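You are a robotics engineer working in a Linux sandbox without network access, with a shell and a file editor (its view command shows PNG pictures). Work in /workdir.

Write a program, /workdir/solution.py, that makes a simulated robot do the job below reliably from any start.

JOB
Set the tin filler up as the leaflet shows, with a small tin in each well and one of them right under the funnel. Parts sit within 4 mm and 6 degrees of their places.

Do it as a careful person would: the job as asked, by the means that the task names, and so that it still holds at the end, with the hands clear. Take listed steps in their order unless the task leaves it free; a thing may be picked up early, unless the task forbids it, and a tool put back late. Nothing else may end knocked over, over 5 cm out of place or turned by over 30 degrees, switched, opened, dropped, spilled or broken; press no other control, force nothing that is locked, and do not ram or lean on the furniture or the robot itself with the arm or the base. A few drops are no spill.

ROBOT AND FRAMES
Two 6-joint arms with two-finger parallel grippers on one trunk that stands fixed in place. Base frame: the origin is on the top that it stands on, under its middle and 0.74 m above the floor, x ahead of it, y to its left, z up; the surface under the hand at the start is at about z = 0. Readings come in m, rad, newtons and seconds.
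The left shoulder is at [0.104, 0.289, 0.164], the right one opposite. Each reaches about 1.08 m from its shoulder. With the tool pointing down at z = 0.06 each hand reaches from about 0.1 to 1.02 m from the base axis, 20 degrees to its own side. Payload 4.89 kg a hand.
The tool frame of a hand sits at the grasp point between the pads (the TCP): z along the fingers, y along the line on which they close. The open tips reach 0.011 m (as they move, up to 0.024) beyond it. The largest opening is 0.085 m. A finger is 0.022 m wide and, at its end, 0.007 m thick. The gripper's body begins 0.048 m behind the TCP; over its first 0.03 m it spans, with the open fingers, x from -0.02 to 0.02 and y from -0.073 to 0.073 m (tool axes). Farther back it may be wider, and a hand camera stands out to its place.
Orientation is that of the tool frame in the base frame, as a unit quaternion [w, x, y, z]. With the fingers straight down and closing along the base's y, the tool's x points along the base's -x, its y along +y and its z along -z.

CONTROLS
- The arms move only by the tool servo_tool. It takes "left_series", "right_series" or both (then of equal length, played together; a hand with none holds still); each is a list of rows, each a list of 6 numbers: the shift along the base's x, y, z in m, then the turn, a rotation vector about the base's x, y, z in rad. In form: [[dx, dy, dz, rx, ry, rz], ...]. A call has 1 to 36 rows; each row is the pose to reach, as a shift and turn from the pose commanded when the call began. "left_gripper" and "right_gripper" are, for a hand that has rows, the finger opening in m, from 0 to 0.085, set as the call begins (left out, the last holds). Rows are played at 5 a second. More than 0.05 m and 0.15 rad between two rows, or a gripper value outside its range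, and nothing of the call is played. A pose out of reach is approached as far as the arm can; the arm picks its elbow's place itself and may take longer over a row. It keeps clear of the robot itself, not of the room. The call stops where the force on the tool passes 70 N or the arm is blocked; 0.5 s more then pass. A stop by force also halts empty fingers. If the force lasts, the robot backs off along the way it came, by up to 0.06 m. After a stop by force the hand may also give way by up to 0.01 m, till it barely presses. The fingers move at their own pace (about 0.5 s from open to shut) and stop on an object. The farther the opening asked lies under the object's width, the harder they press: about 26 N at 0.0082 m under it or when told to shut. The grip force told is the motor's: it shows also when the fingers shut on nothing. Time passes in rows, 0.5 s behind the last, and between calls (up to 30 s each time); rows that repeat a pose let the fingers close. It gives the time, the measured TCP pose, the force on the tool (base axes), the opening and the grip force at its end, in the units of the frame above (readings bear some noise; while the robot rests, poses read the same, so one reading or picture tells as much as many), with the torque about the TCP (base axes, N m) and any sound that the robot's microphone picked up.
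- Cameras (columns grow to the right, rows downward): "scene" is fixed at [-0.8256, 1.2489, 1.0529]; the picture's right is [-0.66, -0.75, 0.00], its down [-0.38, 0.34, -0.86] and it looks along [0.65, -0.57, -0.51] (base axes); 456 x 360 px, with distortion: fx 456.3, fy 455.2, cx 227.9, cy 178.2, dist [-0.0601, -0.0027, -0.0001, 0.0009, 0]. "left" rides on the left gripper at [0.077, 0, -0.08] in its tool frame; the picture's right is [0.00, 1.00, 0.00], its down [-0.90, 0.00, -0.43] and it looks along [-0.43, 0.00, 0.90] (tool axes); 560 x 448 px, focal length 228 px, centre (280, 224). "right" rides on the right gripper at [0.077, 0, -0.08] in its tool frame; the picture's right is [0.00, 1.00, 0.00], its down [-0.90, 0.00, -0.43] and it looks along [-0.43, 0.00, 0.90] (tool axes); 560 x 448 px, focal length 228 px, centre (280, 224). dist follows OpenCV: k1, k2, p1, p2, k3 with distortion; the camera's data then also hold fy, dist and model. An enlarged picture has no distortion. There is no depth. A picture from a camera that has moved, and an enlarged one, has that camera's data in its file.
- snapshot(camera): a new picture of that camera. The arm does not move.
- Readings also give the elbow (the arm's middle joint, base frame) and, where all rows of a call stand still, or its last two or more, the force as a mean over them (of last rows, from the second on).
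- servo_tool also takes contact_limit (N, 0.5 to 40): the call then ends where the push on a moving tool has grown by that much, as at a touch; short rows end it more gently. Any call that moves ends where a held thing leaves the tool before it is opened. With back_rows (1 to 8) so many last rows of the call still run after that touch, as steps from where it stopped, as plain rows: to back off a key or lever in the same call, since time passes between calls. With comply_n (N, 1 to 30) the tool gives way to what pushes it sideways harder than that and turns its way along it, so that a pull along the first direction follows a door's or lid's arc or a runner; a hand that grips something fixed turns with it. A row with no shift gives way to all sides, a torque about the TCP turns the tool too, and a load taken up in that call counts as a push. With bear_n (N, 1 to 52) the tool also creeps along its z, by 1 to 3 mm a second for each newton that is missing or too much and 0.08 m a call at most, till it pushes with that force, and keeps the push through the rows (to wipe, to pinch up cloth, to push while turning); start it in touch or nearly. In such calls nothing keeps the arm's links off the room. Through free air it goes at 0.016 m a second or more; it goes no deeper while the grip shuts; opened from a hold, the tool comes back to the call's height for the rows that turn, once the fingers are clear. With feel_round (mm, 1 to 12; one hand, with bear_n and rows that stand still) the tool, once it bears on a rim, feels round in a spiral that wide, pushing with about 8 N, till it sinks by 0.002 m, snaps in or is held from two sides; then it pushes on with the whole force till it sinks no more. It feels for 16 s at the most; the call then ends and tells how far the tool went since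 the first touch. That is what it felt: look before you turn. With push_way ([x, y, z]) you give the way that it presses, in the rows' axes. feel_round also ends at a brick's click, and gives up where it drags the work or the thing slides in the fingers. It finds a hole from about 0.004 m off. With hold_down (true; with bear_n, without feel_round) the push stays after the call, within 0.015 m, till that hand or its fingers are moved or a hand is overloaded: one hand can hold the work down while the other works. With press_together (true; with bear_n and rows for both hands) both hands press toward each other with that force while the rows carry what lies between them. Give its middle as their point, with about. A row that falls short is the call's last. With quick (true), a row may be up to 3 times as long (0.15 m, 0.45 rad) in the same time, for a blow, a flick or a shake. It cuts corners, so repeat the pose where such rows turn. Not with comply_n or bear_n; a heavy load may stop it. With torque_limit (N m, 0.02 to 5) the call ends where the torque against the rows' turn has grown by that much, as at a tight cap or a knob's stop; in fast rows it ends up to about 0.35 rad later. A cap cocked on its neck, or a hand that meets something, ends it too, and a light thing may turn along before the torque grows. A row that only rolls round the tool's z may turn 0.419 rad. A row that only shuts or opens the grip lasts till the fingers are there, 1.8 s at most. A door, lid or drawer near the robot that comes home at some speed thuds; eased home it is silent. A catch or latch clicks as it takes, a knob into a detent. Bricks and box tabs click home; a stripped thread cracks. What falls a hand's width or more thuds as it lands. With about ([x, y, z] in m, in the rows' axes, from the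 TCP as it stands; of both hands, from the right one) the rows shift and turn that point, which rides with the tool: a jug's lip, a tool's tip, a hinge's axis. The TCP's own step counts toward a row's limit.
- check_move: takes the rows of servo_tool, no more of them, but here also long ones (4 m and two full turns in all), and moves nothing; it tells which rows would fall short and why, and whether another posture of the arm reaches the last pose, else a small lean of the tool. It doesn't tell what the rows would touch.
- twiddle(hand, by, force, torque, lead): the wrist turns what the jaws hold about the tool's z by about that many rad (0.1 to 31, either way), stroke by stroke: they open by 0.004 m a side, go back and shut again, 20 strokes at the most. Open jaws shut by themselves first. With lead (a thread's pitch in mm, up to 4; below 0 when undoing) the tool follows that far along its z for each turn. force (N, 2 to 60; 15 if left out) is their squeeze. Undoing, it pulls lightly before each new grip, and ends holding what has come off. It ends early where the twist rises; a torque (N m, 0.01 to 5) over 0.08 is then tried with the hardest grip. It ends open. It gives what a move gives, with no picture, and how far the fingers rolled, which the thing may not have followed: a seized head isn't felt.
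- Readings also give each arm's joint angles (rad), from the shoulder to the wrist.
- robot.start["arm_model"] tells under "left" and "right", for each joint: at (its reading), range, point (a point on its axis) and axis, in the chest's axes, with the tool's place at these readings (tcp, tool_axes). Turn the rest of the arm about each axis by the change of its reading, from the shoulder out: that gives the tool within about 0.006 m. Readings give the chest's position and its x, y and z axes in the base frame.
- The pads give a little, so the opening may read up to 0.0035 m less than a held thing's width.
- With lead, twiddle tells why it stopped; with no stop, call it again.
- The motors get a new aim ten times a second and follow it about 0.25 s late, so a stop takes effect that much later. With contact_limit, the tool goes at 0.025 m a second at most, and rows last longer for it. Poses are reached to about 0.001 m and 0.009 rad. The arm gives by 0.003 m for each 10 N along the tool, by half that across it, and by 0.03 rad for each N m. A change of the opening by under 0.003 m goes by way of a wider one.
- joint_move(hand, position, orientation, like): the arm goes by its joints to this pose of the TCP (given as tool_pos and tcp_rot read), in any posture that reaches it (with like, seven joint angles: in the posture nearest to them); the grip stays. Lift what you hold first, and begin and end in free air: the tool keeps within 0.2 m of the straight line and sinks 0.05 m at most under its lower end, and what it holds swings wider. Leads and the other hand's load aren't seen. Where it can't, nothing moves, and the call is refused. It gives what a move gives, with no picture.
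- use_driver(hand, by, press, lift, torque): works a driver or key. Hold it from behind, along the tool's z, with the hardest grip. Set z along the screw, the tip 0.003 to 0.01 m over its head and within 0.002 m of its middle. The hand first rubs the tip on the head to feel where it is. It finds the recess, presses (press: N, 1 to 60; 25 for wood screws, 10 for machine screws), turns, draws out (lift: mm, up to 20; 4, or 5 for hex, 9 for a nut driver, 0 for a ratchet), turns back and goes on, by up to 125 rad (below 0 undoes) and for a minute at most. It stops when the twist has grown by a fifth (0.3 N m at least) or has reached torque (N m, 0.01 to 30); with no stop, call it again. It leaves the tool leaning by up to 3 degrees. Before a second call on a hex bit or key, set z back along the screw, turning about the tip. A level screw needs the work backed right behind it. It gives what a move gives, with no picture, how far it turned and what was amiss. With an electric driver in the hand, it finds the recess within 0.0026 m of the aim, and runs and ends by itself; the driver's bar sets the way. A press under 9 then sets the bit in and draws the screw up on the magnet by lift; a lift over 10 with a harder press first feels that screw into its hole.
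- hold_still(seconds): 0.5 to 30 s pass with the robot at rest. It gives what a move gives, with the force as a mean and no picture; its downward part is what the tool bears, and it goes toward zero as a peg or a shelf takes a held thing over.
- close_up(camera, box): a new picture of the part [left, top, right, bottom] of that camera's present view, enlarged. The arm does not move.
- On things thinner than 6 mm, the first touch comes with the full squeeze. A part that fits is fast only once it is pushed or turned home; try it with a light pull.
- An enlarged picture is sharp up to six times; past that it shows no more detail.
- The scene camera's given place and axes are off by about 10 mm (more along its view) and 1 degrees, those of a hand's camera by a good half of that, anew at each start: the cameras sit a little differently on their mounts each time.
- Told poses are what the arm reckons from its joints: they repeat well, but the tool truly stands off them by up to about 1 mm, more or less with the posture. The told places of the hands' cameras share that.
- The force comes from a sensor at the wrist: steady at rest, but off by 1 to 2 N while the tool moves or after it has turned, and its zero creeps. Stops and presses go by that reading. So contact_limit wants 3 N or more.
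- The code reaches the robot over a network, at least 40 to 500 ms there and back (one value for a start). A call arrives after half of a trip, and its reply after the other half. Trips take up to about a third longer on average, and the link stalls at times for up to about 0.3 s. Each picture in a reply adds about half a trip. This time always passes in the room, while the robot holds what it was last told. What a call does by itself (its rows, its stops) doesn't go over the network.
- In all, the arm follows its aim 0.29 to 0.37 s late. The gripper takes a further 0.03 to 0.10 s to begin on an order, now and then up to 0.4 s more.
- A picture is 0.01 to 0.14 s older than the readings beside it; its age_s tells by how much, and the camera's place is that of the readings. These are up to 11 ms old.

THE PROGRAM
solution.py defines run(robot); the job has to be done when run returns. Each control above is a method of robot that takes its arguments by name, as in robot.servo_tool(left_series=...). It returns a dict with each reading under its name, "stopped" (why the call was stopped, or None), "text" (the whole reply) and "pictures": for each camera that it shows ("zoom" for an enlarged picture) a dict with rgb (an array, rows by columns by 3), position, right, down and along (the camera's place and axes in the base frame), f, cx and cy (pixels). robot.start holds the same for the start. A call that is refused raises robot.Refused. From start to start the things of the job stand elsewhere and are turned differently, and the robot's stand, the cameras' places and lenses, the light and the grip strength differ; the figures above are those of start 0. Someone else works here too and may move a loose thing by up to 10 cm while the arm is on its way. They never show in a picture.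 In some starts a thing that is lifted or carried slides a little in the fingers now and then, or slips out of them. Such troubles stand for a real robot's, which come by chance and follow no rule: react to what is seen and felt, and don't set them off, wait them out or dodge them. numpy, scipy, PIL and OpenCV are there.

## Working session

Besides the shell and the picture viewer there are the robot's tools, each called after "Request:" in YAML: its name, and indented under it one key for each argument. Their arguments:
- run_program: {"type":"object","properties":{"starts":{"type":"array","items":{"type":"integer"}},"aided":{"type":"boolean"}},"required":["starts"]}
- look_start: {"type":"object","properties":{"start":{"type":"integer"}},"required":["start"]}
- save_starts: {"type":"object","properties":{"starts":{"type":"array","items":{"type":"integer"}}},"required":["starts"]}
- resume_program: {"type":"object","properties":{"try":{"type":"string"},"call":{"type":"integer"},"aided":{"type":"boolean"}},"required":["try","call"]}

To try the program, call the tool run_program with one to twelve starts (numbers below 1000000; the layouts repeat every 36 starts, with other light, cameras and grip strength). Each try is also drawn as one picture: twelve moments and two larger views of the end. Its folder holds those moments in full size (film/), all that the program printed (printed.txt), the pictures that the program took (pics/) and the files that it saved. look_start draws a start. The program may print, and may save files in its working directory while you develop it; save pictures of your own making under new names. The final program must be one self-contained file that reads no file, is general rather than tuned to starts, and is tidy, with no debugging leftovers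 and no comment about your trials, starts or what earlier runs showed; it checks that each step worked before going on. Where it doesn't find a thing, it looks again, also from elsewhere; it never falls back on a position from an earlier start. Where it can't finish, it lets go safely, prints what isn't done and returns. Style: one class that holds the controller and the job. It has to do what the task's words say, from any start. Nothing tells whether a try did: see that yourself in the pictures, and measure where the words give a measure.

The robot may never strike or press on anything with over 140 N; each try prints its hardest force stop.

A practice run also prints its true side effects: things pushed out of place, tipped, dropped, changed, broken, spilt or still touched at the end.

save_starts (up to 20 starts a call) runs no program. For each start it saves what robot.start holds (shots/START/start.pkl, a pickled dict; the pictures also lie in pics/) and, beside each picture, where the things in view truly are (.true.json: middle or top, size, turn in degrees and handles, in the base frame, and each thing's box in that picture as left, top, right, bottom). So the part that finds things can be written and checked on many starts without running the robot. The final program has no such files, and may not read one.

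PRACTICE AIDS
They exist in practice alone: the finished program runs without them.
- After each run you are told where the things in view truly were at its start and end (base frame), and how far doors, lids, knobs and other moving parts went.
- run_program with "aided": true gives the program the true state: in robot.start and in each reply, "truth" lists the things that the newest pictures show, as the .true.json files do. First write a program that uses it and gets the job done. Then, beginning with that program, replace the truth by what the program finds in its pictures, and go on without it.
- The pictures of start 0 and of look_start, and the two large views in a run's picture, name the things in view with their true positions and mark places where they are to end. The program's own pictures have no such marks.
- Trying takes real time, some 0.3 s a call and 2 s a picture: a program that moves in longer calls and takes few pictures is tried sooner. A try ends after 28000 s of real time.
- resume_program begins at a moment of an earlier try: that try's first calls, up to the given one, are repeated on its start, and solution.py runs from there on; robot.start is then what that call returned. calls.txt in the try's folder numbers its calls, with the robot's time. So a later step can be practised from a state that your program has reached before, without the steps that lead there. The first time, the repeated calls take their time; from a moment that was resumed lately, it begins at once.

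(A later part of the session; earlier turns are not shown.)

```bash
cd /workdir; cat src/a_arm.py src/b_shape.py src/c_parts.py
```

```text
"""Sets up the tin filler: turntable, three tins, two posts, bridge, funnel, plunger."""
import itertools
from types import SimpleNamespace as Record

import cv2
import numpy as np
from scipy.spatial import cKDTree
from scipy.spatial.distance import cdist
from scipy.spatial.transform import Rotation

# ---------------------------------------------------------------- poses (4 x 4 matrices)

HANDS = ("left", "right")
OTHER = {"left": "right", "right": "left"}
EX, EY, UP = np.eye(3)


def unit(v):
    return v / np.maximum(np.linalg.norm(v, axis=-1, keepdims=True), 1e-12)


def turn(rotvec):
    return Rotation.from_rotvec(rotvec).as_matrix()


def pose(place=(0, 0, 0), axes=np.eye(3)):
    out = np.eye(4)
    out[:3, :3], out[:3, 3] = axes, place
    return out


def inverse(frame):
    return pose(-frame[:3, :3].T @ frame[:3, 3], frame[:3, :3].T)


def apply(frame, points):
    return np.asarray(points, float) @ frame[:3, :3].T + frame[:3, 3]


def shifted(frame, by):
    return pose(frame[:3, 3] + by, frame[:3, :3])


def difference(start, goal):
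    """The shift and the rotation vector, in base axes, that take one pose to another."""
    spin = Rotation.from_matrix(goal[:3, :3] @ start[:3, :3].T).as_rotvec()
    return np.r_[goal[:3, 3] - start[:3, 3], spin]


def stepped(frame, step):
    return pose(frame[:3, 3] + step[:3], turn(step[3:]) @ frame[:3, :3])


def swing(a, b):
    """The shortest rotation that takes direction a to direction b."""
    axis = np.cross(a, b)
    if np.linalg.norm(axis) < 1e-9:
        axis = np.cross(a, EY if abs(a[1]) < 0.9 else EX) * 1e-9
    return turn(unit(axis) * np.arctan2(np.linalg.norm(axis), np.dot(a, b)))


def heading(angle):
    return np.array([np.cos(angle), np.sin(angle), 0.0])


def tilt_of(frame):
    return np.arccos(np.clip(frame[2, 2], -1, 1))


def yaw_of(frame):
    return np.arctan2(frame[1, 0], frame[0, 0])


def tool_down(yaw=0.0, pitch=0.0):
    """Tool axes: fingers down, the camera facing along yaw, the fingers pitched towards there."""
    return turn(UP * yaw) @ turn(-EY * pitch) @ np.diag([-1.0, 1.0, -1.0])


def apart(a, b, distance, angle):
    """How far two poses differ, in units of a distance or of an angle, whichever gives more."""
    step = difference(a, b)
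    return max(np.linalg.norm(step[:3]) / distance, np.linalg.norm(step[3:]) / angle)


# ---------------------------------------------------------------- the arms

ARM_FOOT = np.array([0.06, -0.42, 0.164])  # the right arm; the left one is its mirror image
UPPER_ARM, FOREARM, WRIST_SIDE, WRIST_LINK, HAND_LENGTH = 0.425, 0.392, 0.134, 0.1, 0.242
JOINT_LOW = np.array([-1.7, -1.3, 0.3, -1.0, 0.4, -2.95])
JOINT_HIGH = np.array([1.9, 1.8, 2.78, 4.6, 2.74, 2.95])
MAST = [((0, 0, -0.01), (0, 0, 0.02), 0.055), ((0, 0, 0.07), (-0.12, 0, 0.08), 0.045),
        ((-0.02, 0, 0.09), (-0.115, 0, 1.0), 0.035), ((-0.1, 0, 0.92), (0, 0, 1.1), 0.08)]
MAST_BALLS = np.array([[*centre, radius] for a, b, radius in MAST
                       for centre in np.linspace(a, b, int(np.linalg.norm(np.subtract(a, b)) / radius) + 2)])
BERTH = np.array([0.018, 0.006, 0.008, 0.03, 0.03, 0, 0, 0, 0, 0])  # the extra room that the robot itself leaves round its links
GRIPPER_BARS = [[(0, 0.04, -0.06), (0, -0.04, -0.06)], [(0.08, 0, -0.1), (-0.03, 0, -0.1)],
                [(0, 0.04, -0.005), (0, -0.04, -0.005)]]
OPEN = 0.085
CAMERA_MOUNT = pose([0.077, 0, -0.08], np.array([[0, -0.9034, -0.4288], [1, 0, 0], [0, -0.4288, 0.9034]]))


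def mirrored(hand, frames):
    flip = np.array([1.0, -1.0 if hand == "left" else 1.0, 1.0, 1.0])
    return frames * flip[:, None] * flip


def arm_chain(hand, joints):
    """For rows of joint angles: the tool poses, and the links as (start, end, radius)."""
    q = np.atleast_2d(joints).T[:, :, None]
    ahead, side = np.cos(q[0]) * EX + np.sin(q[0]) * EY, np.cos(q[0]) * EY - np.sin(q[0]) * EX

    def leaning(angle):
        return np.sin(angle) * ahead + np.cos(angle) * UP

    foot = ARM_FOOT + 0 * ahead
    elbow = foot + UPPER_ARM * leaning(q[1])
    wrist = elbow + FOREARM * leaning(q[1] + q[2])
    out, top = leaning(q[1] + q[2] - q[3] + np.pi / 2), leaning(q[1] + q[2] - q[3])
    knuckle = wrist + WRIST_SIDE * side
    centre = knuckle + WRIST_LINK * out
    z = np.cos(q[4]) * side - np.sin(q[4]) * top
    x = -np.cos(q[5]) * out - np.sin(q[5]) * np.cross(z, out)
    tools = np.tile(np.eye(4), (len(z), 1, 1))
    tools[:, :3] = np.stack([x, np.cross(z, x), z, centre + HAND_LENGTH * z], axis=2)
    links = [(foot - 0.15 * UP, foot - 0.12 * UP, 0.077), (foot - 0.08 * UP, foot + 0.025 * UP, 0.062),
             (foot + 0.04 * side, foot + 0.158 * side, 0.061),
             (foot + 0.138 * side, elbow + 0.138 * side, 0.052),
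             (elbow + 0.02 * side, elbow + 0.155 * side, 0.06),
             (elbow + 0.007 * side, wrist + 0.007 * side, 0.042),
             (wrist - 0.015 * side, knuckle, 0.042), (knuckle - 0.02 * out, centre, 0.042),
             (centre - 0.02 * z, centre + 0.085 * z, 0.044)]
    flip = np.array([1.0, -1.0 if hand == "left" else 1.0, 1.0])
    return mirrored(hand, tools), [(a * flip, b * flip, radius) for a, b, radius in links]


def wide_links(hand, joints):
    return [(a, b, radius + berth) for (a, b, radius), berth in zip(arm_chain(hand, joints)[1], BERTH)]


def arm_joints(hand, tools):
    """Elbow-up joint angles for tool poses; NaN where a pose is out of the arm's range."""
    tools = mirrored(hand, np.reshape(tools, (-1, 4, 4)))
    x, z = tools[:, :3, 0], tools[:, :3, 2]
    centre = tools[:, :3, 3] - HAND_LENGTH * z - ARM_FOOT
    with np.errstate(invalid="ignore", divide="ignore"):
        pan = np.arctan2(centre[:, 1], centre[:, 0]) - np.arcsin(WRIST_SIDE / np.hypot(*centre.T[:2]))
        ahead = np.stack([np.cos(pan), np.sin(pan), 0 * pan], 1)
        side = np.cross(UP, ahead)
        across = (z * side).sum(1)
        top = unit(across[:, None] * side - z)
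        out = np.cross(side, top)
        roll = np.arctan2(-(x * np.cross(z, out)).sum(1), -(x * out).sum(1))
        wrist = centre - WRIST_LINK * out
        far, high = (wrist * ahead).sum(1), wrist[:, 2]
        bend = np.arccos((far ** 2 + high ** 2 - UPPER_ARM ** 2 - FOREARM ** 2) / (2 * UPPER_ARM * FOREARM))
        lift = np.arctan2(far, high) - np.arctan2(FOREARM * np.sin(bend), UPPER_ARM + FOREARM * np.cos(bend))
        pitch = lift + bend - np.arctan2((top * ahead).sum(1), top[:, 2])
        joints = np.stack([pan, lift, bend, pitch, np.arccos(across), roll], 1)
        joints[~((joints >= JOINT_LOW) & (joints <= JOINT_HIGH)).all(1)] = np.nan
    return joints


def wrist_lead(joints):
    """How far the wrist stands ahead of the arm's foot; near zero the arm may tip into another posture."""
    _, lift, bend, pitch, _, _ = np.transpose(joints)
    return UPPER_ARM * np.sin(lift) + FOREARM * np.sin(lift + bend) + WRIST_LINK * np.cos(lift + bend - pitch)


def finger_tip(width):
    """How far the finger tips stand beyond the TCP at this opening."""
    return np.sqrt(0.0575 ** 2 - (width / 2 - 0.0057) ** 2) - 0.033


def hand_balls(width):
    """Balls (x, y, z, radius) in the tool frame that cover the gripper and its camera."""
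    tip, half = finger_tip(width), width / 2
    crank = 0.67 - 0.8 * width / 0.085
    outer = (0.0306 + 0.0318 * np.cos(crank), 0.0318 * np.sin(crank) - 0.083)
    bars = [((half + 0.004, tip - 0.004), (half + 0.005, tip - 0.034), 6, (-0.007, 0, 0.007), 0.0045),
            ((half + 0.007, tip - 0.013), (half + 0.01, tip - 0.034), 4, (-0.005, 0.005), 0.005),
            ((half + 0.0085, tip - 0.042), (half + 0.0255, tip - 0.05), 3, (-0.007, 0.007), 0.008),
            ((half + 0.0075, tip - 0.0445), (0.0132, -0.077), 6, (-0.013, 0, 0.013), 0.007),
            ((half + 0.0235, tip - 0.053), outer, 5, (-0.004, 0.004), 0.009),
            ((0.033, -0.083), outer, 3, (0,), 0.012)]
    balls = [(x, sign * y, z, radius) for a, b, count, xs, radius in bars
             for y, z in np.linspace(a, b, count) for x in xs for sign in (-1, 1)]
    balls += [(0, 0, -0.1, 0.039), (0, 0, -0.125, 0.041), (0.053, 0, -0.114, 0.018)]
    balls += [(-0.047, y, z, 0.017) for y in (-0.012, 0.012) for z in (-0.089, -0.108)]
    balls += [(0.081 + 0.9 * a, b, -0.096 + 0.43 * a, 0.018) for a in (-0.008, 0.008) for b in (-0.01, 0.01)]
    return np.array(balls)


def load_balls(form, grip):
    """Balls in the tool frame that cover a held shape."""
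    points = form.skin[np.unique(np.round(form.skin / 0.014), axis=0, return_index=True)[1]]
    return np.c_[apply(grip, points), np.full(len(points), 0.008)]


def arm_balls(hand, joints, carried):
    """Centres (rows, balls, 3), radii and link numbers of balls that cover an arm and its hand."""
    tools, links = arm_chain(hand, joints)
    centres, radii, owners = [], [], []
    for number, (a, b, radius) in enumerate(links):
        count = int(np.linalg.norm(b[0] - a[0]) / (0.6 * radius)) + 2
        centres.append(np.linspace(a, b, count, axis=1))
        radii += [radius] * count
        owners += [number] * count
    centres.append(np.einsum("nij,bj->nbi", tools[:, :3, :3], carried[:, :3]) + tools[:, None, :3, 3])
    return np.concatenate(centres, 1), np.r_[radii, carried[:, 3]], np.r_[owners, [len(links)] * len(carried)]


def link_gap(centres, radii, link):
    """The least distance, for each row, between balls and a link."""
    a, b = (np.reshape(end, (-1, 1, 3)) for end in link[:2])
    share = np.clip(((centres - a) * (b - a)).sum(2) / ((b - a) ** 2).sum(2), 0, 1)
    return (np.linalg.norm(centres - a - share[..., None] * (b - a), axis=2) - radii).min(1) - link[2]


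# ---------------------------------------------------------------- shapes and their outlines


def shape(lathes=(), boxes=(), spacing=2.0):
    """A rigid shape from turned solids (x, y, profile of r and z) and boxes (low, high), all in mm."""
    points, tangents, cones, skin = [], [], [], []
    for x, y, profile in lathes:
        for r, z in profile:
            if r > 0:
                rim = np.array([heading(a) for a in np.linspace(0, 2 * np.pi, int(6.3 * r / spacing) + 8)[1:]])
                points.append([x, y, z] + r * rim)
                tangents.append(np.cross(UP, rim))
        for a, b in zip(profile, profile[1:]):
            cones.append((x, y, *a, *b))
            for r, z in np.linspace(a, b, int(np.hypot(*np.subtract(a, b)) / 4) + 2):
                skin.append([[x, y, z] + r * heading(t) for t in np.linspace(0, 2 * np.pi, int(1.6 * r) + 2)[1:]])
    for low, high in boxes:
        ticks = [np.linspace(a, b, int((b - a) / 5) + 2) for a, b in zip(low, high)]
        grid = np.array(list(itertools.product(*ticks)))
        skin.append(grid[((grid == low) | (grid == high)).any(1)])
        corners = np.array(list(itertools.product(*zip(low, high))), float)
        for a, b in itertools.combinations(corners, 2):
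            if (a != b).sum() == 1:
                points.append(np.linspace(a, b, int(np.linalg.norm(b - a) / spacing) + 2)[1:-1])
                tangents.append(np.tile(unit(b - a), (len(points[-1]), 1)))
    skin = np.concatenate(skin) / 1000
    skin = skin[np.unique(np.round(skin / 0.002), axis=0, return_index=True)[1]]
    middle = (skin.min(0) + skin.max(0)) / 2 * (1 if boxes else UP)
    return Record(points=np.concatenate(points) / 1000, tangents=np.concatenate(tangents), skin=skin,
                  cones=np.reshape(cones, (-1, 6)) / 1000, boxes=np.reshape(boxes, (-1, 2, 3)) / 1000,
                  spacing=spacing / 1000, middle=middle, radius=np.linalg.norm(skin - middle, axis=1).max(),
                  round=len(lathes) == 1 and not boxes, sketches=None)


def blocked(form, points, eye, skip=0.0007):
    """Which points the shape hides from the eye (all in the shape's frame)."""
    rays = unit(eye - points)
    hit = np.zeros(len(points), bool)
    with np.errstate(invalid="ignore", divide="ignore"):
        if len(form.cones):
            x, y, r0, z0, r1, z1 = form.cones.T
            px, py, pz = points[:, :1] - x, points[:, 1:2] - y, points[:, 2:] - z0
            dx, dy, dz = rays.T[:, :, None]
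            flat = z0 == z1
            far = -pz / dz
            radius = np.hypot(px + far * dx, py + far * dy)
            hit |= (flat & (far > skip) & ((radius - r0) * (radius - r1) < 0)).any(1)
            slope = (r1 - r0) / np.where(flat, np.nan, z1 - z0)
            here, grow = r0 - 2e-5 + slope * pz, slope * dz
            a, b = dx ** 2 + dy ** 2 - grow ** 2, px * dx + py * dy - here * grow
            root = np.sqrt(b ** 2 - a * (px ** 2 + py ** 2 - here ** 2))
            for far in ((-b + root) / a, (-b - root) / a):
                share = (pz + far * dz) / (z1 - z0)
                hit |= ((far > skip) & (share > 0) & (share < 1)).any(1)
        for low, high in form.boxes:
            a, b = (low - points) / rays, (high - points) / rays
            enter, leave = np.fmin(a, b).max(1), np.fmax(a, b).min(1)
            hit |= (leave > skip) & (leave > enter)
    return hit


def outline(form, eye):
    """Points and tangents of the edges and contours that the eye sees (in the shape's frame)."""
    points, tangents = [form.points], [form.tangents]
    for x, y, r0, z0, r1, z1 in form.cones:
        if z1 - z0 > 0.002:
            away = max(np.hypot(eye[0] - x, eye[1] - y), 1e-9)
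            cosine = (r0 + (r1 - r0) * (eye[2] - z0) / (z1 - z0)) / away
            if abs(cosine) < 1:
                count = int(np.hypot(r1 - r0, z1 - z0) / form.spacing) + 1
                share = (np.arange(count)[:, None] + 0.5) / count
                for sign in (-1, 1):
                    out = heading(np.arctan2(eye[1] - y, eye[0] - x) + sign * np.arccos(cosine))
                    along = (r1 - r0) * out + (z1 - z0) * UP
                    points.append([x, y, z0] + r0 * out + share * along)
                    tangents.append(np.tile(unit(along), (count, 1)))
    points, tangents = np.concatenate(points), np.concatenate(tangents)
    seen = ~blocked(form, points, eye)
    return points[seen], tangents[seen]



# ---------------------------------------------------------------- the kit (shapes in mm)

SOCKET = [(13.3, 14), (13.3, 36.3), (10, 36.3), (8.3, 33.5), (8.3, 14)]
WELL = [(31, 4), (31, 12), (28.9, 12), (27, 10), (27, 4)]
EYELET = [(5.7, 0), (14.3, 0), (14.3, 12), (7.6, 12), (5.7, 9.6), (5.7, 0)]
WELLS = [50 * heading(angle) for angle in np.radians([90, 210, 330])]
TRAY = [((-116, -146, 0), (116, 146, 5)), ((-120, -150, 0), (120, -146, 12)), ((-120, 146, 0), (120, 150, 12)),
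        ((-120, -150, 0), (-116, 150, 12)), ((116, -150, 0), (120, 150, 12))]
TRAY_TUBES = [(x, y, [(outer, 5), (outer, top), (inner, top), (inner, 5)]) for x, y, outer, inner, top in
              [(50, 90, 33, 28, 65), (50, -15, 30.2, 25.5, 89.5), (75, -110, 13, 9.8, 27), (15, -110, 13, 9.8, 27)]]
FORMS = {
    "base": shape([(-105, 50, SOCKET), (105, 50, SOCKET), (0, 0, [(5, 14), (5, 29.5), (3, 33.7), (0, 33.7)])],
                  [((-130, -92, 2), (130, 128, 14))]),
    "plate": shape(boxes=[((-130, -110, 2), (130, 110, 14))], spacing=3),
    "turntable": shape([(0, 0, [(0, 0), (85, 0), (85, 4), (12, 4), (12, 44), (10, 46), (0, 46)])]
                       + [(x, y, WELL) for x, y, _ in WELLS], spacing=3),
    "tin": shape([(0, 0, [(0, 0), (25.2, 0), (25.9, 13.8), (25.6, 20), (24.3, 20), (24.3, 3), (23.3, 1.6), (0, 1.6)])]),
    "post": shape([(0, 0, [(0, 0), (6.2, 0), (8, 2), (8, 84.5), (5, 84.5), (5, 98.7), (3, 102), (0, 102)])], spacing=1),
    "bridge": shape([(0, 0, [(28.8, 0), (38.5, 0), (38.5, 12), (30.6, 12), (28.8, 9.5), (28.8, 0)]),
                     (105, 0, EYELET), (-105, 0, EYELET)],
                    [((37, -10.5, 0), (96, 10.5, 12)), ((-96, -10.5, 0), (-37, 10.5, 12))]),
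    "funnel": shape([(0, 0, [(0, 0), (4.8, 0), (4.8, 16), (28, 50), (28, 58.5), (33, 58.5), (33, 62.7), (28, 62.7),
                             (28, 106), (26.3, 106), (25, 50), (0, 15)])]),
    "plunger": shape([(0, 0, [(0, 0), (1, 0), (3, 4), (3, 76), (22.2, 76), (24.5, 80.5), (24.5, 84), (28.8, 84),
                              (28.8, 86.5), (27, 89), (3, 89), (3, 97.5), (11, 97.5), (11.8, 99), (11.8, 112.5),
                              (8.8, 116), (0, 116)])], spacing=1.5),
    "grey tray": shape(TRAY_TUBES, TRAY + [((-100, y - 4, 5), (-40, y + 4, 17)) for y in (-65, 65)], spacing=4),
    "black tray": shape(boxes=TRAY, spacing=4),
    "leaflet": shape(boxes=[((0, -210, -2), (297, 210, 0))], spacing=4),
}
LEAFLET_SLOPE = turn(-EY * np.radians(62.5))
FIXTURES = ("base", "leaflet", "grey tray", "black tray")
# The leaflet's steps in their order, with each part's places on the base (the tins': on the turntable).
SEATS = {"turntable": [(0, 0, 14)], "tin": [well + 4 * UP for well in WELLS], "post": [(-105, 50, 14), (105, 50, 14)],
         "bridge": [(0, 50, 98)], "funnel": [(0, 50, 52)], "plunger": [(0, 50, 74)]}
# How far above its place a part's close fit begins, how deep a tip goes in, and after which turn a part looks the same.
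ENTRY = {"turntable": 21, "tin": 8, "post": 24, "bridge": 17, "funnel": 20, "plunger": 25}
DEPTH = {**ENTRY, "funnel": 58, "plunger": 84}
SYMMETRY = {"turntable": 120, "bridge": 180}
# Where the grey tray keeps parts upright.
HOLDERS = {"post": [(75, -110, 5), (15, -110, 5)], "funnel": [(50, 90, 7)], "plunger": [(50, -15, 7)]}
# The tilts at which parts lie steadily on their sides (degrees).
LYING = {"tin": [90], "post": [90], "funnel": [96], "plunger": [72]}
# Grips, the best first: x and z of the gripped spot, the width there, the room for the finger tips along
# and across the part's axis, and the angles between that axis and the fingers (degrees).
SLANTS = (45, 60, 30, 75, 90)
GRIPS = {
    "turntable": [(0, 36, 24, 17, 30, (0,)), (0, 38, 24, 11, 30, (0, 30, 45))],
    "tin": [(0, 15, 52, 5.8, 30, (0,)), (0, 10, 52, 8, 30, (45, 135))],
    "post": [(0, 68, 16, 18, 30, (0,)), (0, 76, 16, 8, 30, (0,)), (0, 66, 16, 20, 6, SLANTS),
             (0, 25, 16, 20, 6, (90, 120))],
    "bridge": [(0, 6, 78, 6, 30, (0,)), (0, 6, 78, 3.5, 30, (0,)), (55, 6, 22, 4, 30, (0,)), (-55, 6, 22, 4, 30, (0,)),
               (0, 6, 78, 6, 30, (15, 30)), *((x, 6, 22, 5, 30, (0, 15, 30, 45)) for x in (62, -62, 76, -76))],
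    "funnel": [(0, 85, 56, 15, 30, (0,)), (0, 85, 56, 19, 16, SLANTS), (0, 60, 66, 20, 20, (135,))],
    "plunger": [(0, 105, 23.6, 13, 30, (0,)), (0, 106, 23.6, 15.5, 14, SLANTS), (0, 106, 23.6, 15.5, 7, SLANTS),
                (0, 58, 6, 14, 14, (135,))],
}


def make_thing(kind, frame):
    return Record(kind=kind, form=FORMS[kind], pose=frame)


def middle_of(thing):
    return apply(thing.pose, thing.form.middle)


def skin_of(thing):
    return apply(thing.pose, thing.form.skin)


def without(things, *left_out):
    return [thing for thing in things if not any(thing is other for other in left_out)]


def seated_pose(thing, seat):
    """Of the poses that put a thing in a seat, the one nearest to its present orientation."""
    axes = swing(thing.pose[:3, 2], seat[:3, 2]) @ thing.pose[:3, :3]
    if thing.kind in SYMMETRY:
        period = np.radians(SYMMETRY[thing.kind])
        axes = seat[:3, :3] @ turn(UP * period * round(yaw_of(seat[:3, :3].T @ axes) / period))
    return pose(seat[:3, 3], axes)


def sits_in(thing, seat, looseness=1.0):
    """Whether a thing is in a seat; the turntable also has to hold a well under the funnel's place."""
    centred = pose(thing.form.middle)
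    return apart(thing.pose @ centred, seated_pose(thing, seat) @ centred, 0.0032,
                 0.04 if thing.kind == "turntable" else 0.085) < looseness


def spins(step):
    """Turns about a part's own axis, in steps of so many degrees."""
    return np.array([pose(axes=turn(UP * angle)) for angle in np.radians(np.arange(0, 360, step))])


def grips_of(kind):
    """The tool's poses in a part's frame, each with the width between the pads."""
    for x, z, width, along, across, leans in GRIPS[kind]:
        for lean in np.radians([sign * lean for lean in leans for sign in ((1, -1) if lean else (1,))]):
            sine, cosine = max(abs(np.sin(lean)), 1e-6), max(abs(np.cos(lean)), 1e-6)
            past = min((along - 11 * sine) / cosine, (across - 11 * cosine) / sine) / 1000
            tool = pose([x / 1000, 0, z / 1000], tool_down(0, lean)) @ pose(UP * (past - finger_tip(width / 1000)))
            yield tool, width / 1000
```

```bash
cd /workdir; cat src/f_control.py
```

```text
# ---------------------------------------------------------------- the controller and the job

ROOM_LOW, ROOM_HIGH = np.array([-0.48, -0.95]), np.array([0.7, 0.92])
PARKED = [np.array([pan, -0.55, 1.35, 0.8, np.pi / 2, 0.0]) for pan in (0.0, 0.5, -0.5, 1.0, -0.9, 1.5, -1.3, -1.65)]
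PATCHES = [np.array([x, y, 0.02]) for x in (0.15, 0.42) for y in (-0.28, 0.04, 0.36)]
STATIONS = [(0.41, 0.36, 0.0), (0.4, 0.26, 2.6), (0.28, 0.04, 1.57), (0.26, -0.24, -1.3)]
# Slopes (degrees) and distances from which a hand may look at something.
VIEW_RANGES = [(25, 0.26), (25, 0.36), (42, 0.24), (42, 0.34), (60, 0.23), (60, 0.36), (78, 0.4)]
LIKELY, SURE = 0.16, 0.22
# How much of the safety margins may be given up, step by step, where a part is hard to get at.
LEEWAYS = (0.0, 0.002, 0.004)
BACK = pose(-0.04 * UP)  # from a grip to where the open fingers are clear of the part
SLIDE = 0.025  # room under a carried part, should it slide in the fingers


def opening_for(width, leeway):
    return min(width + 0.012 - 1.5 * leeway, OPEN)


class Setback(Exception):
    """A step did not work and may be tried again."""


class TinFiller:
    def __init__(self, robot):
        self.robot = robot
        self.now = robot.start
        self.fixes = {hand: NO_FIX for hand in HANDS}
        self.held = {hand: None for hand in HANDS}
        self.aims = {hand: self.told_tool(hand) for hand in HANDS}
        self.things = []
        self.lost = []
        self.mishaps = []
        self.clearing = []
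        self.surveyed = False
        self.setbacks = 0
        self.random = np.random.default_rng(1)

    # ------------------------------------------------------------ readings

    def told_joints(self, hand):
        return np.delete(self.now[hand + "_joint angles"], 2)

    def told_tool(self, hand):
        axes = Rotation.from_quat(np.roll(self.now[hand + "_tcp_rot"], -1)).as_matrix()
        return pose(self.now[hand + "_tool_pos"], axes)

    def tool(self, hand):
        return true_pose(hand, self.told_joints(hand), self.told_tool(hand), self.fixes[hand])

    def aim(self, hand):
        """The pose last commanded, from which the next rows count."""
        return true_pose(hand, self.told_joints(hand), self.aims[hand], self.fixes[hand])

    def joints(self, hand):
        """Joint angles that match the tool's pose, or the told ones in a posture of another sort."""
        exact, told = arm_joints(hand, self.tool(hand))[0], self.told_joints(hand)
        return exact if np.abs(exact - told).max() < 0.2 else told

    def width(self, hand):
        return float(np.clip(self.now[hand + "_width"], 0, OPEN))

    def carried(self, hand):
        """Balls in the tool frame that cover the hand and what it holds."""
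        hold = self.held[hand]
        return np.r_[hand_balls(hold.width), load_balls(hold.thing.form, hold.grip)] if hold else hand_balls(OPEN)

    def robot_balls(self, hand):
        centres, radii, _ = arm_balls(hand, self.joints(hand), hand_balls(self.width(hand)))
        return np.c_[centres[0], radii]

    # ------------------------------------------------------------ what is known of the kit

    def kit(self, kind):
        return [thing for thing in self.things if thing.kind == kind]

    def missing(self, kind):
        return len(SEATS.get(kind, [None])) - len(self.kit(kind))

    def seats(self, kind):
        bearers = self.kit("turntable" if kind == "tin" else "base")
        return [bearer.pose @ pose(np.divide(place, 1000)) for bearer in bearers for place in SEATS.get(kind, [])]

    def holders(self, kind):
        return [tray.pose @ pose(np.divide(place, 1000)) for tray in self.kit("grey tray") for place in HOLDERS.get(kind, [])]

    def seated(self, thing):
        return any(sits_in(thing, seat) for seat in self.seats(thing.kind))

    def standing(self):
        """The things that are not in a hand."""
        return without(self.things, *(hold.thing for hold in self.held.values() if hold))

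    def relocate(self, thing, frame):
        """Notes a thing's new pose; what is seated on it goes along."""
        riders = {"base": self.things, "turntable": self.kit("tin")}.get(thing.kind, [])
        motion = frame @ inverse(thing.pose)
        for each in [*filter(self.seated, riders)]:
            each.pose = motion @ each.pose
        thing.pose = frame

    def lose(self, thing, how):
        self.things = without(self.things, thing)
        self.lost.append(thing)
        raise Setback(f"a {thing.kind} {how}")

    def steps_left(self):
        return [kind for kind in SEATS if sum(map(self.seated, self.kit(kind))) < len(SEATS[kind])]

    # ------------------------------------------------------------ keeping clear

    def surroundings(self, hand, leave_out=(), other_arm=True):
        """What an arm has to keep clear of: points on the things, links of the robot and a least height."""
        points = [[-UP], *map(skin_of, without(self.standing(), *leave_out))]
        if self.missing("leaflet"):
            points += [apply(pose([0.485, y, 0], LEAFLET_SLOPE), FORMS["leaflet"].skin[::5]) for y in (-0.33, 0)]
        other = OTHER[hand]
        links = wide_links(other, self.joints(other))
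        gripper = [(*apply(self.tool(other), ends), 0.04) for ends in GRIPPER_BARS]
        links[2:] = [(a, b, radius + 0.012) for a, b, radius in links[2:]] + gripper if other_arm else []
        if self.held[other]:
            points.append(skin_of(self.held[other].thing))
        return Record(tree=cKDTree(np.concatenate(points), balanced_tree=False), links=links + MAST,
                      floor=0.07 if self.held[hand] and not any(map(self.missing, SEATS)) else 0.125)

    def slack(self, hand, joints, carried, around, close=False):
        """For each row of joint angles, the least room beyond the safety margins (below 0: too near)."""
        centres, radii, owners = arm_balls(hand, joints, carried)
        margins = np.where(owners <= 3, 0.003, 0.012)
        if close:
            margins = np.where(owners < 9, margins, np.where(radii < 0.0055, 0.0, np.where(radii < 0.01, 0.002, 0.005)))
        gaps = np.full(centres.shape[:2], 0.05)
        groups = [(radii < 0.02, 0), ((radii >= 0.02) & (owners >= 2), 0)]
        for group, sag in groups + [(radii < 0.01, SLIDE)] * bool(self.held[hand] and not close):
            low = group & (centres[..., 2] - radii < 0.3)
            nearest = around.tree.query(centres[low] - sag * UP, distance_upper_bound=radii[group].max() + 0.02)[0]
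            gaps[low] = np.minimum(gaps[low], nearest - np.broadcast_to(radii + margins, low.shape)[low])
        floor = np.where(owners <= 3, -1, margins + 0.001 if close else around.floor)
        gaps = np.minimum(gaps, centres[..., 2] - radii - floor)
        gaps = np.minimum(gaps, np.minimum(centres[..., :2] - ROOM_LOW, ROOM_HIGH - centres[..., :2]).min(2) - radii)
        least = np.minimum(gaps.min(1), np.minimum(wrist_lead(joints) - 0.13, 0.05))
        coarse = (owners >= 2) & ((radii > 0.0085) | (np.arange(len(radii)) % 3 == 0))
        for links, movers, margin in ((around.links, coarse, 0.02), (wide_links(hand, joints)[:6], coarse & (owners >= 8), 0.027)):
            for link in links:
                gap = link_gap(centres[:, movers], (radii + BERTH[owners])[movers], link)
                least = np.minimum(least, gap - margin + 0.01 * close)
        return least

    def slack_at(self, hand, tools, carried, around, close=False):
        """The slack at each tool pose; -1 where it is out of reach."""
        joints = arm_joints(hand, tools)
        reached, least = ~np.isnan(joints).any(1), np.full(len(joints), -1.0)
        if reached.any():
            least[reached] = self.slack(hand, joints[reached], carried, around, close)
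        return least

    def route(self, hand, goal):
        """Joint angles along a clear way to the goal, or None."""
        start, carried, around = self.joints(hand), self.carried(hand), self.surroundings(hand)
        ends = self.slack(hand, [start, goal], carried, around)

        def leg(a, b):
            return np.linspace(a, b, int(np.abs((b - a) * [1, 1, 0.8, 0.5, 0.5, 0.25]).sum() / 0.03) + 2)

        def clear(a, b):
            rows = leg(a, b)
            near_end = [np.minimum(0, least - 0.002 + 0.02 * np.abs(rows - end).sum(1))
                        for end, least in zip((start, goal), ends)]
            wanted = np.minimum(*near_end)
            return all((self.slack(hand, rows[pick], carried, around) >= wanted[pick]).all()
                       for pick in (slice(None, None, 6), slice(None)))

        def straightened(stops):
            last = next(index for index in range(len(stops) - 1, 0, -1) if index == 1 or clear(stops[0], stops[index]))
            return np.r_[leg(stops[0], stops[last]), straightened(stops[last:]) if stops[last + 1:] else [goal]]

        def offshoots():
            """Stops for two trees of ways, from the start and from the goal: first above both, then at random."""
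            yield 0, trees[0][0], start
            for height, side in itertools.product((0.14, 0.18, 0.23, 0.3, 0.38, 0.46), (0, 1)):
                tool = arm_chain(hand, trees[side][0][0])[0][0]
                if height > tool[2, 3]:
                    yield side, trees[side][0], arm_joints(hand, shifted(tool, UP * (height - tool[2, 3])))[0]
            for side in (0, 1) * 250:
                way, across = (tree[self.random.integers(len(tree))] for tree in (trees[side], trees[1 - side]))
                stop = way[-1] + (across[-1] - way[-1]) * self.random.random(6) + 0.5 * self.random.normal(size=6)
                yield side, way, np.clip(way[-1] + (stop - way[-1]) * self.random.uniform(0.15, 1), JOINT_LOW, JOINT_HIGH)

        trees = [[start]], [[goal]]
        for side, way, stop in offshoots():
            if not np.isnan(stop).any() and clear(way[-1], stop):
                trees[side].append(way + [stop])
                for rest in sorted(trees[1 - side], key=lambda rest: len(leg(stop, rest[-1])) - 10 * min(len(rest), 2))[:3]:
                    if clear(stop, rest[-1]):
                        return straightened((way + [stop] + rest[::-1])[::1 - 2 * side])
        return None

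    def arm_gaps(self, hand, joints, carried, other_joints):
        """For each posture of the other arm, its least distance from this arm in any of these postures."""
        centres, radii, owners = arm_balls(hand, joints, carried)
        others, other_radii, other_owners = arm_balls(OTHER[hand], other_joints, self.carried(OTHER[hand]))
        radii, other_radii = radii + BERTH[owners], other_radii + BERTH[other_owners]
        centres, radii = centres[:, owners >= 2].reshape(-1, 3), np.tile(radii[owners >= 2], len(centres))
        return np.array([(cdist(other, centres) - radii - other_radii[:, None])[other_owners >= 2].min() for other in others])

    def parkings(self, hand, joints, carried):
        """Folded postures of the other arm that leave room for these postures, the best first."""
        other = OTHER[hand]
        around, bare, now = self.surroundings(other, other_arm=False), self.carried(other), self.joints(other)
        found = []
        for parked, gap in zip(PARKED, self.arm_gaps(hand, joints, carried, PARKED)):
            sweep = np.linspace(np.r_[now[0], parked[1:]], parked, 24)[1:]
            if gap > 0.01 and self.slack(other, sweep, bare, around).min() >= 0:
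                found.append((0.01 * abs(parked[0] - now[0]) - min(gap, 0.08), parked))
        return [parked for _, parked in sorted(found, key=lambda entry: entry[0])]

    def make_way(self, hand, joints, carried, always=False):
        """Folds the other arm away if it is near these postures."""
        other = OTHER[hand]
        gap = self.arm_gaps(hand, joints, carried, self.joints(other))[0]
        if (always or gap < 0.035) and not self.held[other]:
            for parked in self.parkings(hand, joints, carried):
                way = self.route(other, parked)
                if way is not None:
                    return self.follow(other, way)
        if gap < 0.01:
            raise Setback(f"the {other} arm cannot make way")

    def above(self, hand, tool):
        """The lowest pose straight above this one from which the hand can travel."""
        tools = [shifted(tool, UP * rise) for rise in np.arange(0.01, 0.22, 0.01)]
        room = self.slack_at(hand, tools, self.carried(hand), self.surroundings(hand, other_arm=False))
        return tools[np.argmax(room >= min(room.max() - 0.001, 0.002))]

    # ------------------------------------------------------------ moving

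    def servo(self, hand, rows, opening=None, **options):
        """Plays rows of shifts and turns; notices if a held thing is gone. Tells why it stopped early."""
        if opening is not None:
            options[hand + "_gripper"] = float(np.clip(opening, 0, OPEN))
        try:
            self.now = self.robot.servo_tool(**{hand + "_series": np.asarray(rows).tolist()}, **options)
        except self.robot.Refused as refusal:
            raise Setback(f"a move was refused: {refusal}") from None
        aim, tool = stepped(self.aims[hand], rows[-1]), self.told_tool(hand)
        kept = not self.now["stopped"] and apart(aim, tool, 0.002, 0.02) < 1
        self.aims[hand] = stepped(aim, 0.25 * difference(aim, tool)) if kept else tool
        for holder, hold in self.held.items():
            if hold:
                self.relocate(hold.thing, self.tool(holder) @ hold.grip)
                if self.width(holder) < max(hold.width - 0.007, 0.0015):
                    self.held[holder] = None
                    self.lose(hold.thing, "slipped out of the fingers")
        return self.now["stopped"]

    def follow(self, hand, way):
        """Takes the arm along closely spaced joint angles, starting and ending softly."""
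        tools, pace = list(arm_chain(hand, way)[0]), 0.7 if self.held[hand] else 1.0
        while tools:
            start, rows, lengths = self.aim(hand), [np.zeros(6)], [0.0]
            while tools and lengths[-1] < 28 and np.linalg.norm(rows[-1][3:]) < 2.7:
                rows.append(difference(start, tools.pop(0)))
                move = rows[-1] - rows[-2]
                lengths.append(lengths[-1] + max(np.linalg.norm(move[:3]) / 0.045, np.linalg.norm(move[3:]) / 0.14) / pace)
            count = int(lengths[-1]) + 3
            speeds = np.minimum(np.minimum(np.arange(count) + 1, count - np.arange(count)), 3)
            marks = np.cumsum(speeds) / speeds.sum() * lengths[-1]
            eased = np.transpose([np.interp(marks, lengths, column) for column in np.transpose(rows)])
            stopped = self.servo(hand, eased, None if self.held[hand] else OPEN)
            if stopped or apart(self.tool(hand), stepped(start, rows[-1]), 0.015, 0.08) > 1:
                raise Setback(f"the {hand} arm fell short: {stopped}")

    def travel(self, hand, tool):
        """Takes the tool to a pose through free air."""
        goal = arm_joints(hand, tool)[0]
        if np.isnan(goal).any():
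            raise Setback(f"a pose is out of the {hand} arm's reach")
        for insist in (False, True):
            self.make_way(hand, [goal], self.carried(hand), insist)
            way = self.route(hand, goal)
            if way is not None:
                return self.follow(hand, way)
        raise Setback(f"the {hand} arm finds no clear way")

    def unwind(self, hand):
        """Takes an arm that has left its usual posture back to the folded one."""
        parked = arm_chain(hand, PARKED[0])[0][0]
        self.glide(hand, shifted(self.tool(hand), UP * max(0.3 - self.tool(hand)[2, 3], 0)))
        try:
            self.now = self.robot.joint_move(
                hand=hand, position=parked[:3, 3].tolist(), like=np.insert(PARKED[0], 2, 0).tolist(),
                orientation=np.roll(Rotation.from_matrix(parked[:3, :3]).as_quat(), 1).tolist())
        except self.robot.Refused as refusal:
            raise Setback(f"a move was refused: {refusal}") from None
        self.aims[hand] = self.told_tool(hand)

    def glide(self, hand, goal, limit=10, **options):
        """Moves the tool slowly and straight to a pose, stopping at a touch. Tells whether nothing stopped it."""
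        count = min(int(apart(self.aim(hand), goal, 0.005, 0.05)) + 1, 36)
        rows = np.linspace(0, difference(self.aim(hand), goal), count + 1)[1:]
        touched = self.servo(hand, rows, contact_limit=limit, **options)
        if not touched and apart(self.tool(hand), goal, 0.008, 0.05) > 1:
            raise Setback(f"the {hand} arm fell short")
        return not touched

    def set_fingers(self, hand, opening):
        self.servo(hand, np.zeros((3, 6)), opening)
```

```bash
cd /workdir; cat src/h_job.py
```

```text
    # ------------------------------------------------------------ planning

    def loose(self):
        return [thing for thing in self.things if thing.kind in SEATS and not self.seated(thing)]

    def obstructed(self, form, frame, others, lowest):
        """Whether one of the others is in the way of a shape that goes straight up from a little above a pose."""
        skin = apply(frame, form.skin)
        near = [other for other in others if np.linalg.norm((middle_of(other) - apply(frame, form.middle))[:2])
                < form.radius + other.form.radius]
        if not near:
            return False
        swept = skin + np.arange(lowest, 0.1, 0.004)[:, None, None] * UP
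        tree = cKDTree(np.concatenate([*map(skin_of, near)]), balanced_tree=False)
        return tree.query(swept, distance_upper_bound=0.002)[0].min() < 0.002

    def column(self, hand, tool):
        """The arm's postures at a pose and on the ways to and from it."""
        joints = arm_joints(hand, [shifted(start, UP * rise) for start in (tool, tool @ BACK) for rise in (0, 0.06, 0.12)])
        return joints[~np.isnan(joints).any(1)]

    def grip_costs(self, hand, tools, width, around, leeway):
        """How awkward each of these poses is: the open hand comes along its fingers, the loaded one from above."""
        room = np.full(len(tools), np.inf)
        fine = np.flatnonzero((tools[:, 2, 2] < 0.05) & (np.abs(tools[:, 2, 1]) < 0.55))
        stages = [(opening_for(width, leeway), back, 0) for back in (0, 0.2, 0.5, 1)]
        stages += [(opening_for(width, leeway), 1, rise) for rise in (0.02, 0.05, 0.08, 0.12)]
        stages += [(width, 0, rise) for rise in (0, 0.015, 0.04, 0.07, 0.11, 0.15)]
        for opening, back, rise in stages:
            moved = [shifted(tool @ pose(back * BACK[:3, 3]), UP * rise) for tool in tools[fine]]
            here = self.slack_at(hand, moved, hand_balls(opening), around, True)
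            room[fine] = np.minimum(room[fine], here if back or rise else 0.05)
            fine = fine[here >= -leeway]
        joints, costs = arm_joints(hand, tools[fine]), np.full(len(tools), np.inf)
        strain = np.maximum(0.35 - np.minimum(joints - JOINT_LOW, JOINT_HIGH - joints), 0).sum(1)
        costs[fine] = (500 * np.maximum(0.006 - room[fine], 0) + 4 * strain + 3 * np.abs(tools[fine, 2, 1])
                       + np.maximum(2 - joints[:, 2], 0))
        return costs

    def plan(self, thing, goals, leeway=0.0, leave_out=()):
        """The hand, the grip and the tool poses that best take a thing to one of the goals, or None."""
        others = without(self.loose(), thing, *leave_out)
        goals = [goal for goal in goals if not self.obstructed(thing.form, goal, others, 0)]
        if not goals or not leeway and self.obstructed(thing.form, thing.pose, others, 0.012):
            return None
        step = 180 if thing.kind == "bridge" else 15
        angles = np.arange(0, 360, step)
        allowed = np.tile((angles[:, None] - angles) % SYMMETRY.get(thing.kind, step) == 0, len(goals))
        around = {hand: self.surroundings(hand, [thing, *leave_out], other_arm=False) for hand in HANDS}
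        best = None
        for (rank, (grip, width)), hand in itertools.product(enumerate(grips_of(thing.kind)), HANDS):
            takes = thing.pose @ spins(step) @ grip
            if best and 0.3 * rank >= best.cost:
                break
            failures = [sum(old.hand == hand and apart(take, old.take, 0.01, 0.2) < 1 for old in self.mishaps) for take in takes]
            take_costs = (0.3 * rank + np.take([0, 1, np.inf], failures, mode="clip")
                          + self.grip_costs(hand, takes, width, around[hand], leeway))
            if take_costs.min() >= (best.cost if best else np.inf):
                continue
            puts = (np.array(goals)[:, None] @ spins(step) @ grip).reshape(-1, 4, 4)
            effort = cdist(*(np.nan_to_num(arm_joints(hand, tools)) for tools in (takes, puts)), "cityblock")
            total = take_costs[:, None] + self.grip_costs(hand, puts, width, around[hand], leeway) + 0.2 * effort
            total[~allowed] = np.inf
            loaded = np.r_[hand_balls(OPEN), load_balls(thing.form, inverse(grip))]
            while total.min() < (best.cost if best else np.inf):
                take, put = np.unravel_index(total.argmin(), total.shape)
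                if not self.parkings(hand, self.column(hand, takes[take]), loaded):
                    total[take] = np.inf
                elif not self.parkings(hand, self.column(hand, puts[put]), loaded):
                    total[:, put] = np.inf
                else:
                    best = Record(cost=total[take, put], hand=hand, thing=thing, width=width, take=takes[take], put=puts[put],
                                  opening=opening_for(width, leeway), goal=goals[put // len(angles)], loaded=loaded)
        return best

    def spare_places(self, thing):
        """Where a thing can wait for a new grip: a list of upright poses, and a list of lying ones."""
        if any(sits_in(thing, holder) for holder in self.holders(thing.kind)):
            return []
        upright, lying = ([shifted(frame, spot) for spot in self.clearing for frame in resting_poses(thing.kind, tilts, 0)[::3]
                           if frame[0, 2] < 0.1] for tilts in ([0], LYING.get(thing.kind, [])))
        return [self.holders(thing.kind) or upright, lying]

    def hemmed_in(self):
        """The loose parts that would be hard to get at once the posts and the bridge stand."""
        gantry = apply(self.seats("bridge")[0], FORMS["bridge"].skin[::5])
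        return [thing for thing in self.loose() if thing.kind in ("funnel", "plunger") and self.spare_places(thing)
                and cdist(gantry[:, :2], skin_of(thing)[:, :2]).min() < 0.05]

    def next_move(self, thing, seats):
        """A plan that seats a thing, or else one that moves a neighbour or the thing itself to a spare place."""
        for other, leeway in itertools.product(self.hemmed_in() if thing.kind == "post" else [], LEEWAYS):
            aside = self.plan(other, self.holders(other.kind), leeway)
            if aside:
                return aside
        spots = np.array([middle_of(thing), *(seat[:3, 3] for seat in seats)])[:, :2]
        near = [other for other in without(self.loose(), thing) if self.spare_places(other)
                and cdist(spots, skin_of(other)[:, :2]).min() < thing.form.radius + 0.06]
        groups = [[], *([other] for other in near), *[near] * (len(near) > 1)]
        for leeway, goals, group in itertools.product(LEEWAYS, [seats, *self.spare_places(thing)], groups):
            plan = self.plan(thing, goals, leeway, group)
            if plan and not group:
                return plan
            for other in group if plan else []:
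                for spares in self.spare_places(other):
                    aside = self.plan(other, spares, leeway)
                    if aside:
                        return aside
        raise Setback(f"no grip takes a {thing.kind} to its place")

    # ------------------------------------------------------------ picking and placing

    def grasp(self, plan):
        """Closes in on a thing, checking at each stage that it is still there, and grips it."""
        hand, thing = plan.hand, plan.thing
        self.make_way(hand, self.column(hand, plan.take), plan.loaded)
        self.travel(hand, self.above(hand, plan.take @ BACK))
        for stage in (BACK, pose(), pose()):
            view = self.look(hand, middle_of(thing), thing.form.radius + 0.015)
            shift = (self.expect(thing, [view], freedom([0.004, 0.004, 0], 0)) - thing.pose)[:3, 3]
            ray = unit(middle_of(thing) - view.camera[:3, 3])
            shift = (shift - ray * (ray @ shift)) * (1 - UP)  # one view tells little about the distance
            plan.take = shifted(plan.take, shift)
            self.relocate(thing, shifted(thing.pose, shift))
            if not self.glide(hand, plan.take @ stage, limit=7, opening=plan.opening):
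                raise Setback(f"the fingers met something beside a {thing.kind}")
        self.set_fingers(hand, plan.width - 0.009)
        if not -0.005 < self.width(hand) - plan.width < 0.003:
            self.set_fingers(hand, plan.opening)
            raise Setback(f"the fingers did not close on a {thing.kind}")
        self.held[hand] = Record(thing=thing, width=plan.width, opening=plan.opening, source=self.tool(hand),
                                 grip=inverse(self.tool(hand)) @ thing.pose)

    def rise(self, hand):
        """Draws a hand up to where it can travel; an empty one goes back along its fingers first."""
        tool, around = self.tool(hand), self.surroundings(hand, other_arm=False)
        if self.slack_at(hand, [tool], self.carried(hand), around)[0] < -0.004:
            here, behind = self.slack_at(hand, [tool, tool @ BACK], hand_balls(self.width(hand)), around, True)
            if not self.held[hand] and behind > min(here, 0) - 0.006:
                self.glide(hand, tool @ BACK)
            if not self.glide(hand, self.above(hand, self.tool(hand)), 18):
                raise Setback(f"the {hand} hand is caught on something")

    def watch(self, hand, helper, goal):
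        """Measures how the held thing lies in the fingers, by both hands' cameras, tied to what stands at its goal."""
        hold, tool = self.held[hand], self.tool(hand)
        form, ends = hold.thing.form, np.array([middle_of(hold.thing), apply(goal, hold.thing.form.middle)])
        radius = form.radius + np.linalg.norm(ends[0] - ends[1]) / 2 + 0.025
        views = [self.look(each, ends.mean(0), radius) for each in (hand, helper) if each]
        self.register(views)
        masks = [explained(view, self.standing()) for view in views]
        free = freedom([0.003, 0.001, 0.003], [0.0, 0.08, 0.04 * (not form.round)], tool[:3, :3])
        pads, best = tool @ pose(0.012 * UP), (0.0, None)
        slides = [0] + [-far * up for far in (0.008, 0.016, 0.024, 0.032, 0.04) for up in (UP, tool[:3, :3] @ hold.source[2, :3])]
        for pivoted, slide in itertools.product((0, 0.15, -0.15, 0.3, -0.3, 0.5, -0.5), slides):
            guess = pads @ pose(axes=turn(EY * pivoted)) @ inverse(pads) @ shifted(hold.thing.pose, slide)
            result = fit(views, form, guess, free, (0.008, 0.003, 0.0012), self.standing(), pads[:3, 3])
            best = max(best, (support(views, masks, hold.thing.kind, result), result.pose), key=lambda entry: entry[0])
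            if best[0] > 0.27:
                break
        if best[0] < 0.12:
            raise Setback(f"a {hold.thing.kind} lies askew in the fingers")
        hold.thing.pose, hold.grip = best[1], inverse(tool) @ best[1]

    def home_pose(self, plan, rise=0.0):
        """The tool's pose that has the held thing at its goal, or this much above it."""
        return shifted(seated_pose(plan.thing, plan.goal), UP * rise) @ inverse(self.held[plan.hand].grip)

    def bring(self, plan):
        """Takes the held thing high over its goal, and the other hand to where it can watch. Tells that hand, or None."""
        hand, thing = plan.hand, plan.thing
        self.rise(hand)
        self.make_way(hand, self.column(hand, plan.put), self.carried(hand))
        self.travel(hand, self.above(hand, shifted(plan.put, UP * (DEPTH[thing.kind] / 1000 + 0.01))))
        return self.go_and_see([OTHER[hand]], make_thing(thing.kind, shifted(plan.goal, UP * 0.025)),
                               [apply(plan.put, CAMERA_MOUNT[:3, 3])], self.column(hand, plan.put))

    def replan(self, plan):
        """Chooses the hand's last pose anew for a thing that has moved in the fingers."""
        hand, grip = plan.hand, self.held[plan.hand].grip
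        puts = self.home_pose(plan) @ grip @ spins(SYMMETRY.get(plan.thing.kind, 15)) @ inverse(grip)
        costs = self.grip_costs(hand, puts, plan.width, self.surroundings(hand, other_arm=False), LEEWAYS[-1])
        costs += [apart(put, plan.put, 1, 1) for put in puts]
        if costs.min() == np.inf:
            raise Setback(f"a {plan.thing.kind} lies askew in the fingers")
        plan.put = puts[costs.argmin()]

    def line_up(self, plan, helper, hover):
        """Steers the held thing by sight till it hangs just over its goal. Tells the hand that watches."""
        hand = plan.hand
        for _ in range(6):
            self.watch(hand, helper, plan.goal)
            if apart(self.tool(hand), self.home_pose(plan, hover), 0.002, 0.03) < 1:
                return helper
            if apart(plan.put, self.home_pose(plan), 0.015, 0.12) > 1:
                self.replan(plan)
                helper = self.bring(plan)
                continue
            level = self.home_pose(plan, max((self.tool(hand) - self.home_pose(plan))[2, 3], hover))
            if apart(self.tool(hand), level, 0.004, 0.04) > 1:
                self.glide(hand, level)
            self.glide(hand, self.home_pose(plan, hover))
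        raise Setback(f"a {plan.thing.kind} does not line up with its place")

    def carry(self, plan):
        """Takes the held thing to its goal and lowers it by touch till it is home. Tells the hand that watches."""
        hand, hover = plan.hand, ENTRY[plan.thing.kind] / 1000 + 0.006
        helper = self.bring(plan)
        for attempt in range(4):
            helper = self.line_up(plan, helper, hover)
            bottom = shifted(self.home_pose(plan), 0.0015 * (attempt > 1) * heading(self.random.uniform(0, 2 * np.pi)))
            self.glide(hand, shifted(bottom, (hover - 0.003) * UP))
            for limit, tolerance in ((5, 0.0015), (14, 0.0035)):
                self.glide(hand, shifted(bottom, -0.002 * UP), limit)
                short = self.tool(hand)[2, 3] - bottom[2, 3]
                if short < tolerance:
                    return helper
            self.glide(hand, shifted(self.tool(hand), UP * (hover - short)), 25)
        raise Setback(f"a {plan.thing.kind} does not go into its place")

    def let_go(self, hand):
        hold, self.held[hand] = self.held[hand], None
        self.set_fingers(hand, hold.opening - 0.001)
        self.rise(hand)

    def put_back(self, hand):
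        """Lowers a held thing till it rests, if possible where it came from, and lets go."""
        hold = self.held[hand]
        if apart(self.tool(hand), shifted(hold.source, UP * (self.tool(hand) - hold.source)[2, 3]), 0.01, 0.1) > 1:
            self.glide(hand, self.above(hand, self.tool(hand)), 18)
            self.try_travel(hand, self.above(hand, hold.source))
        self.glide(hand, shifted(self.tool(hand), -UP * (skin_of(hold.thing)[:, 2].min() + 0.002)), 4)
        self.let_go(hand)

    def move(self, plan):
        """Carries a plan out, and checks where the thing has come to rest."""
        thing, helper = plan.thing, None
        self.grasp(plan)
        if thing.kind == "turntable" and apart(thing.pose, plan.goal, 0.004, np.inf) < 1:
            self.glide(plan.hand, seated_pose(thing, plan.goal) @ inverse(self.held[plan.hand].grip))
        else:
            if thing.kind == "turntable" and not self.clearing:
                self.clearing = [thing.pose[:3, 3] + [x, y, 0] for x, y in ((-0.04, 0), (0.02, 0.04), (0.02, -0.04))]
            helper = self.carry(plan)
        self.let_go(plan.hand)
        views = [self.look(each, middle_of(thing), thing.form.radius + 0.035) for each in (plan.hand, helper) if each]
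        self.register(views, [thing])
        if not helper or not self.remeasure(thing, views) or not sits_in(thing, plan.goal):
            self.inspect(thing)

    # ------------------------------------------------------------ the job

    def do_step(self, kind):
        """Brings one more part of this kind into its place, or nearer to it."""
        base = self.kit("base")[0]
        waiting = sorted((thing for thing in self.loose() if thing.kind == kind),
                         key=lambda thing: np.linalg.norm(middle_of(thing) - base.pose[:3, 3]))
        thing = waiting[self.setbacks // 2 % len(waiting)]
        self.inspect(thing)
        if not self.seated(thing):
            seats = [seat for seat in self.seats(kind) if not any(sits_in(other, seat) for other in self.kit(kind))]
            plan = self.next_move(thing, seats)
            if plan.thing is not thing:
                self.inspect(plan.thing)
                plan = self.next_move(thing, seats)
            self.mishaps.append(plan)
            self.move(plan)
            if sits_in(plan.thing, plan.goal):
                self.mishaps.pop()

    def recover(self):
        """Brings both hands, empty, into free air and the arms into their usual posture."""
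        for hand in HANDS:
            if self.held[hand]:
                self.put_back(hand)
            joints = self.joints(hand)
            if wrist_lead(joints) < 0.02 or (joints < JOINT_LOW - 0.2).any() or (joints > JOINT_HIGH + 0.2).any():
                self.unwind(hand)
            self.rise(hand)

    def finish(self):
        """Lets go of whatever is held and folds both arms away."""
        for _ in range(3):
            try:
                self.recover()
                for hand in HANDS:
                    self.make_way(hand, [self.joints(hand)], self.carried(hand), True)
                return
            except Setback as setback:
                print("Setback:", setback)

    def work(self):
        """Follows the leaflet; the work so far is reviewed after each setback, before the bridge and at the end."""
        reviewed, progress = True, 0
        for _ in range(60):
            left = self.steps_left()
            absent = [kind for kind in SEATS if self.missing(kind) and (kind == left[0] or not self.setbacks)]
            if reviewed and not left or self.setbacks > 7:
                break
            try:
                self.recover()
                if self.missing("base"):
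                    self.take_stock()
                elif absent:
                    self.find(absent[0])
                elif not reviewed:
                    self.review()
                    reviewed = True
                else:
                    self.do_step(left[0])
                    reviewed = self.steps_left()[:1] not in ([], ["bridge"])
            except Setback as setback:
                print("Setback:", setback)
                self.setbacks += 1
                reviewed = False
            if sum(map(self.seated, self.things)) > progress:
                progress, self.setbacks = progress + 1, 0
        self.finish()
        left = self.steps_left()
        print("Not in place: " + ", ".join(left) if left else "The tin filler is set up." + " It is not checked." * (not reviewed))


def run(robot):
    TinFiller(robot).work()
```

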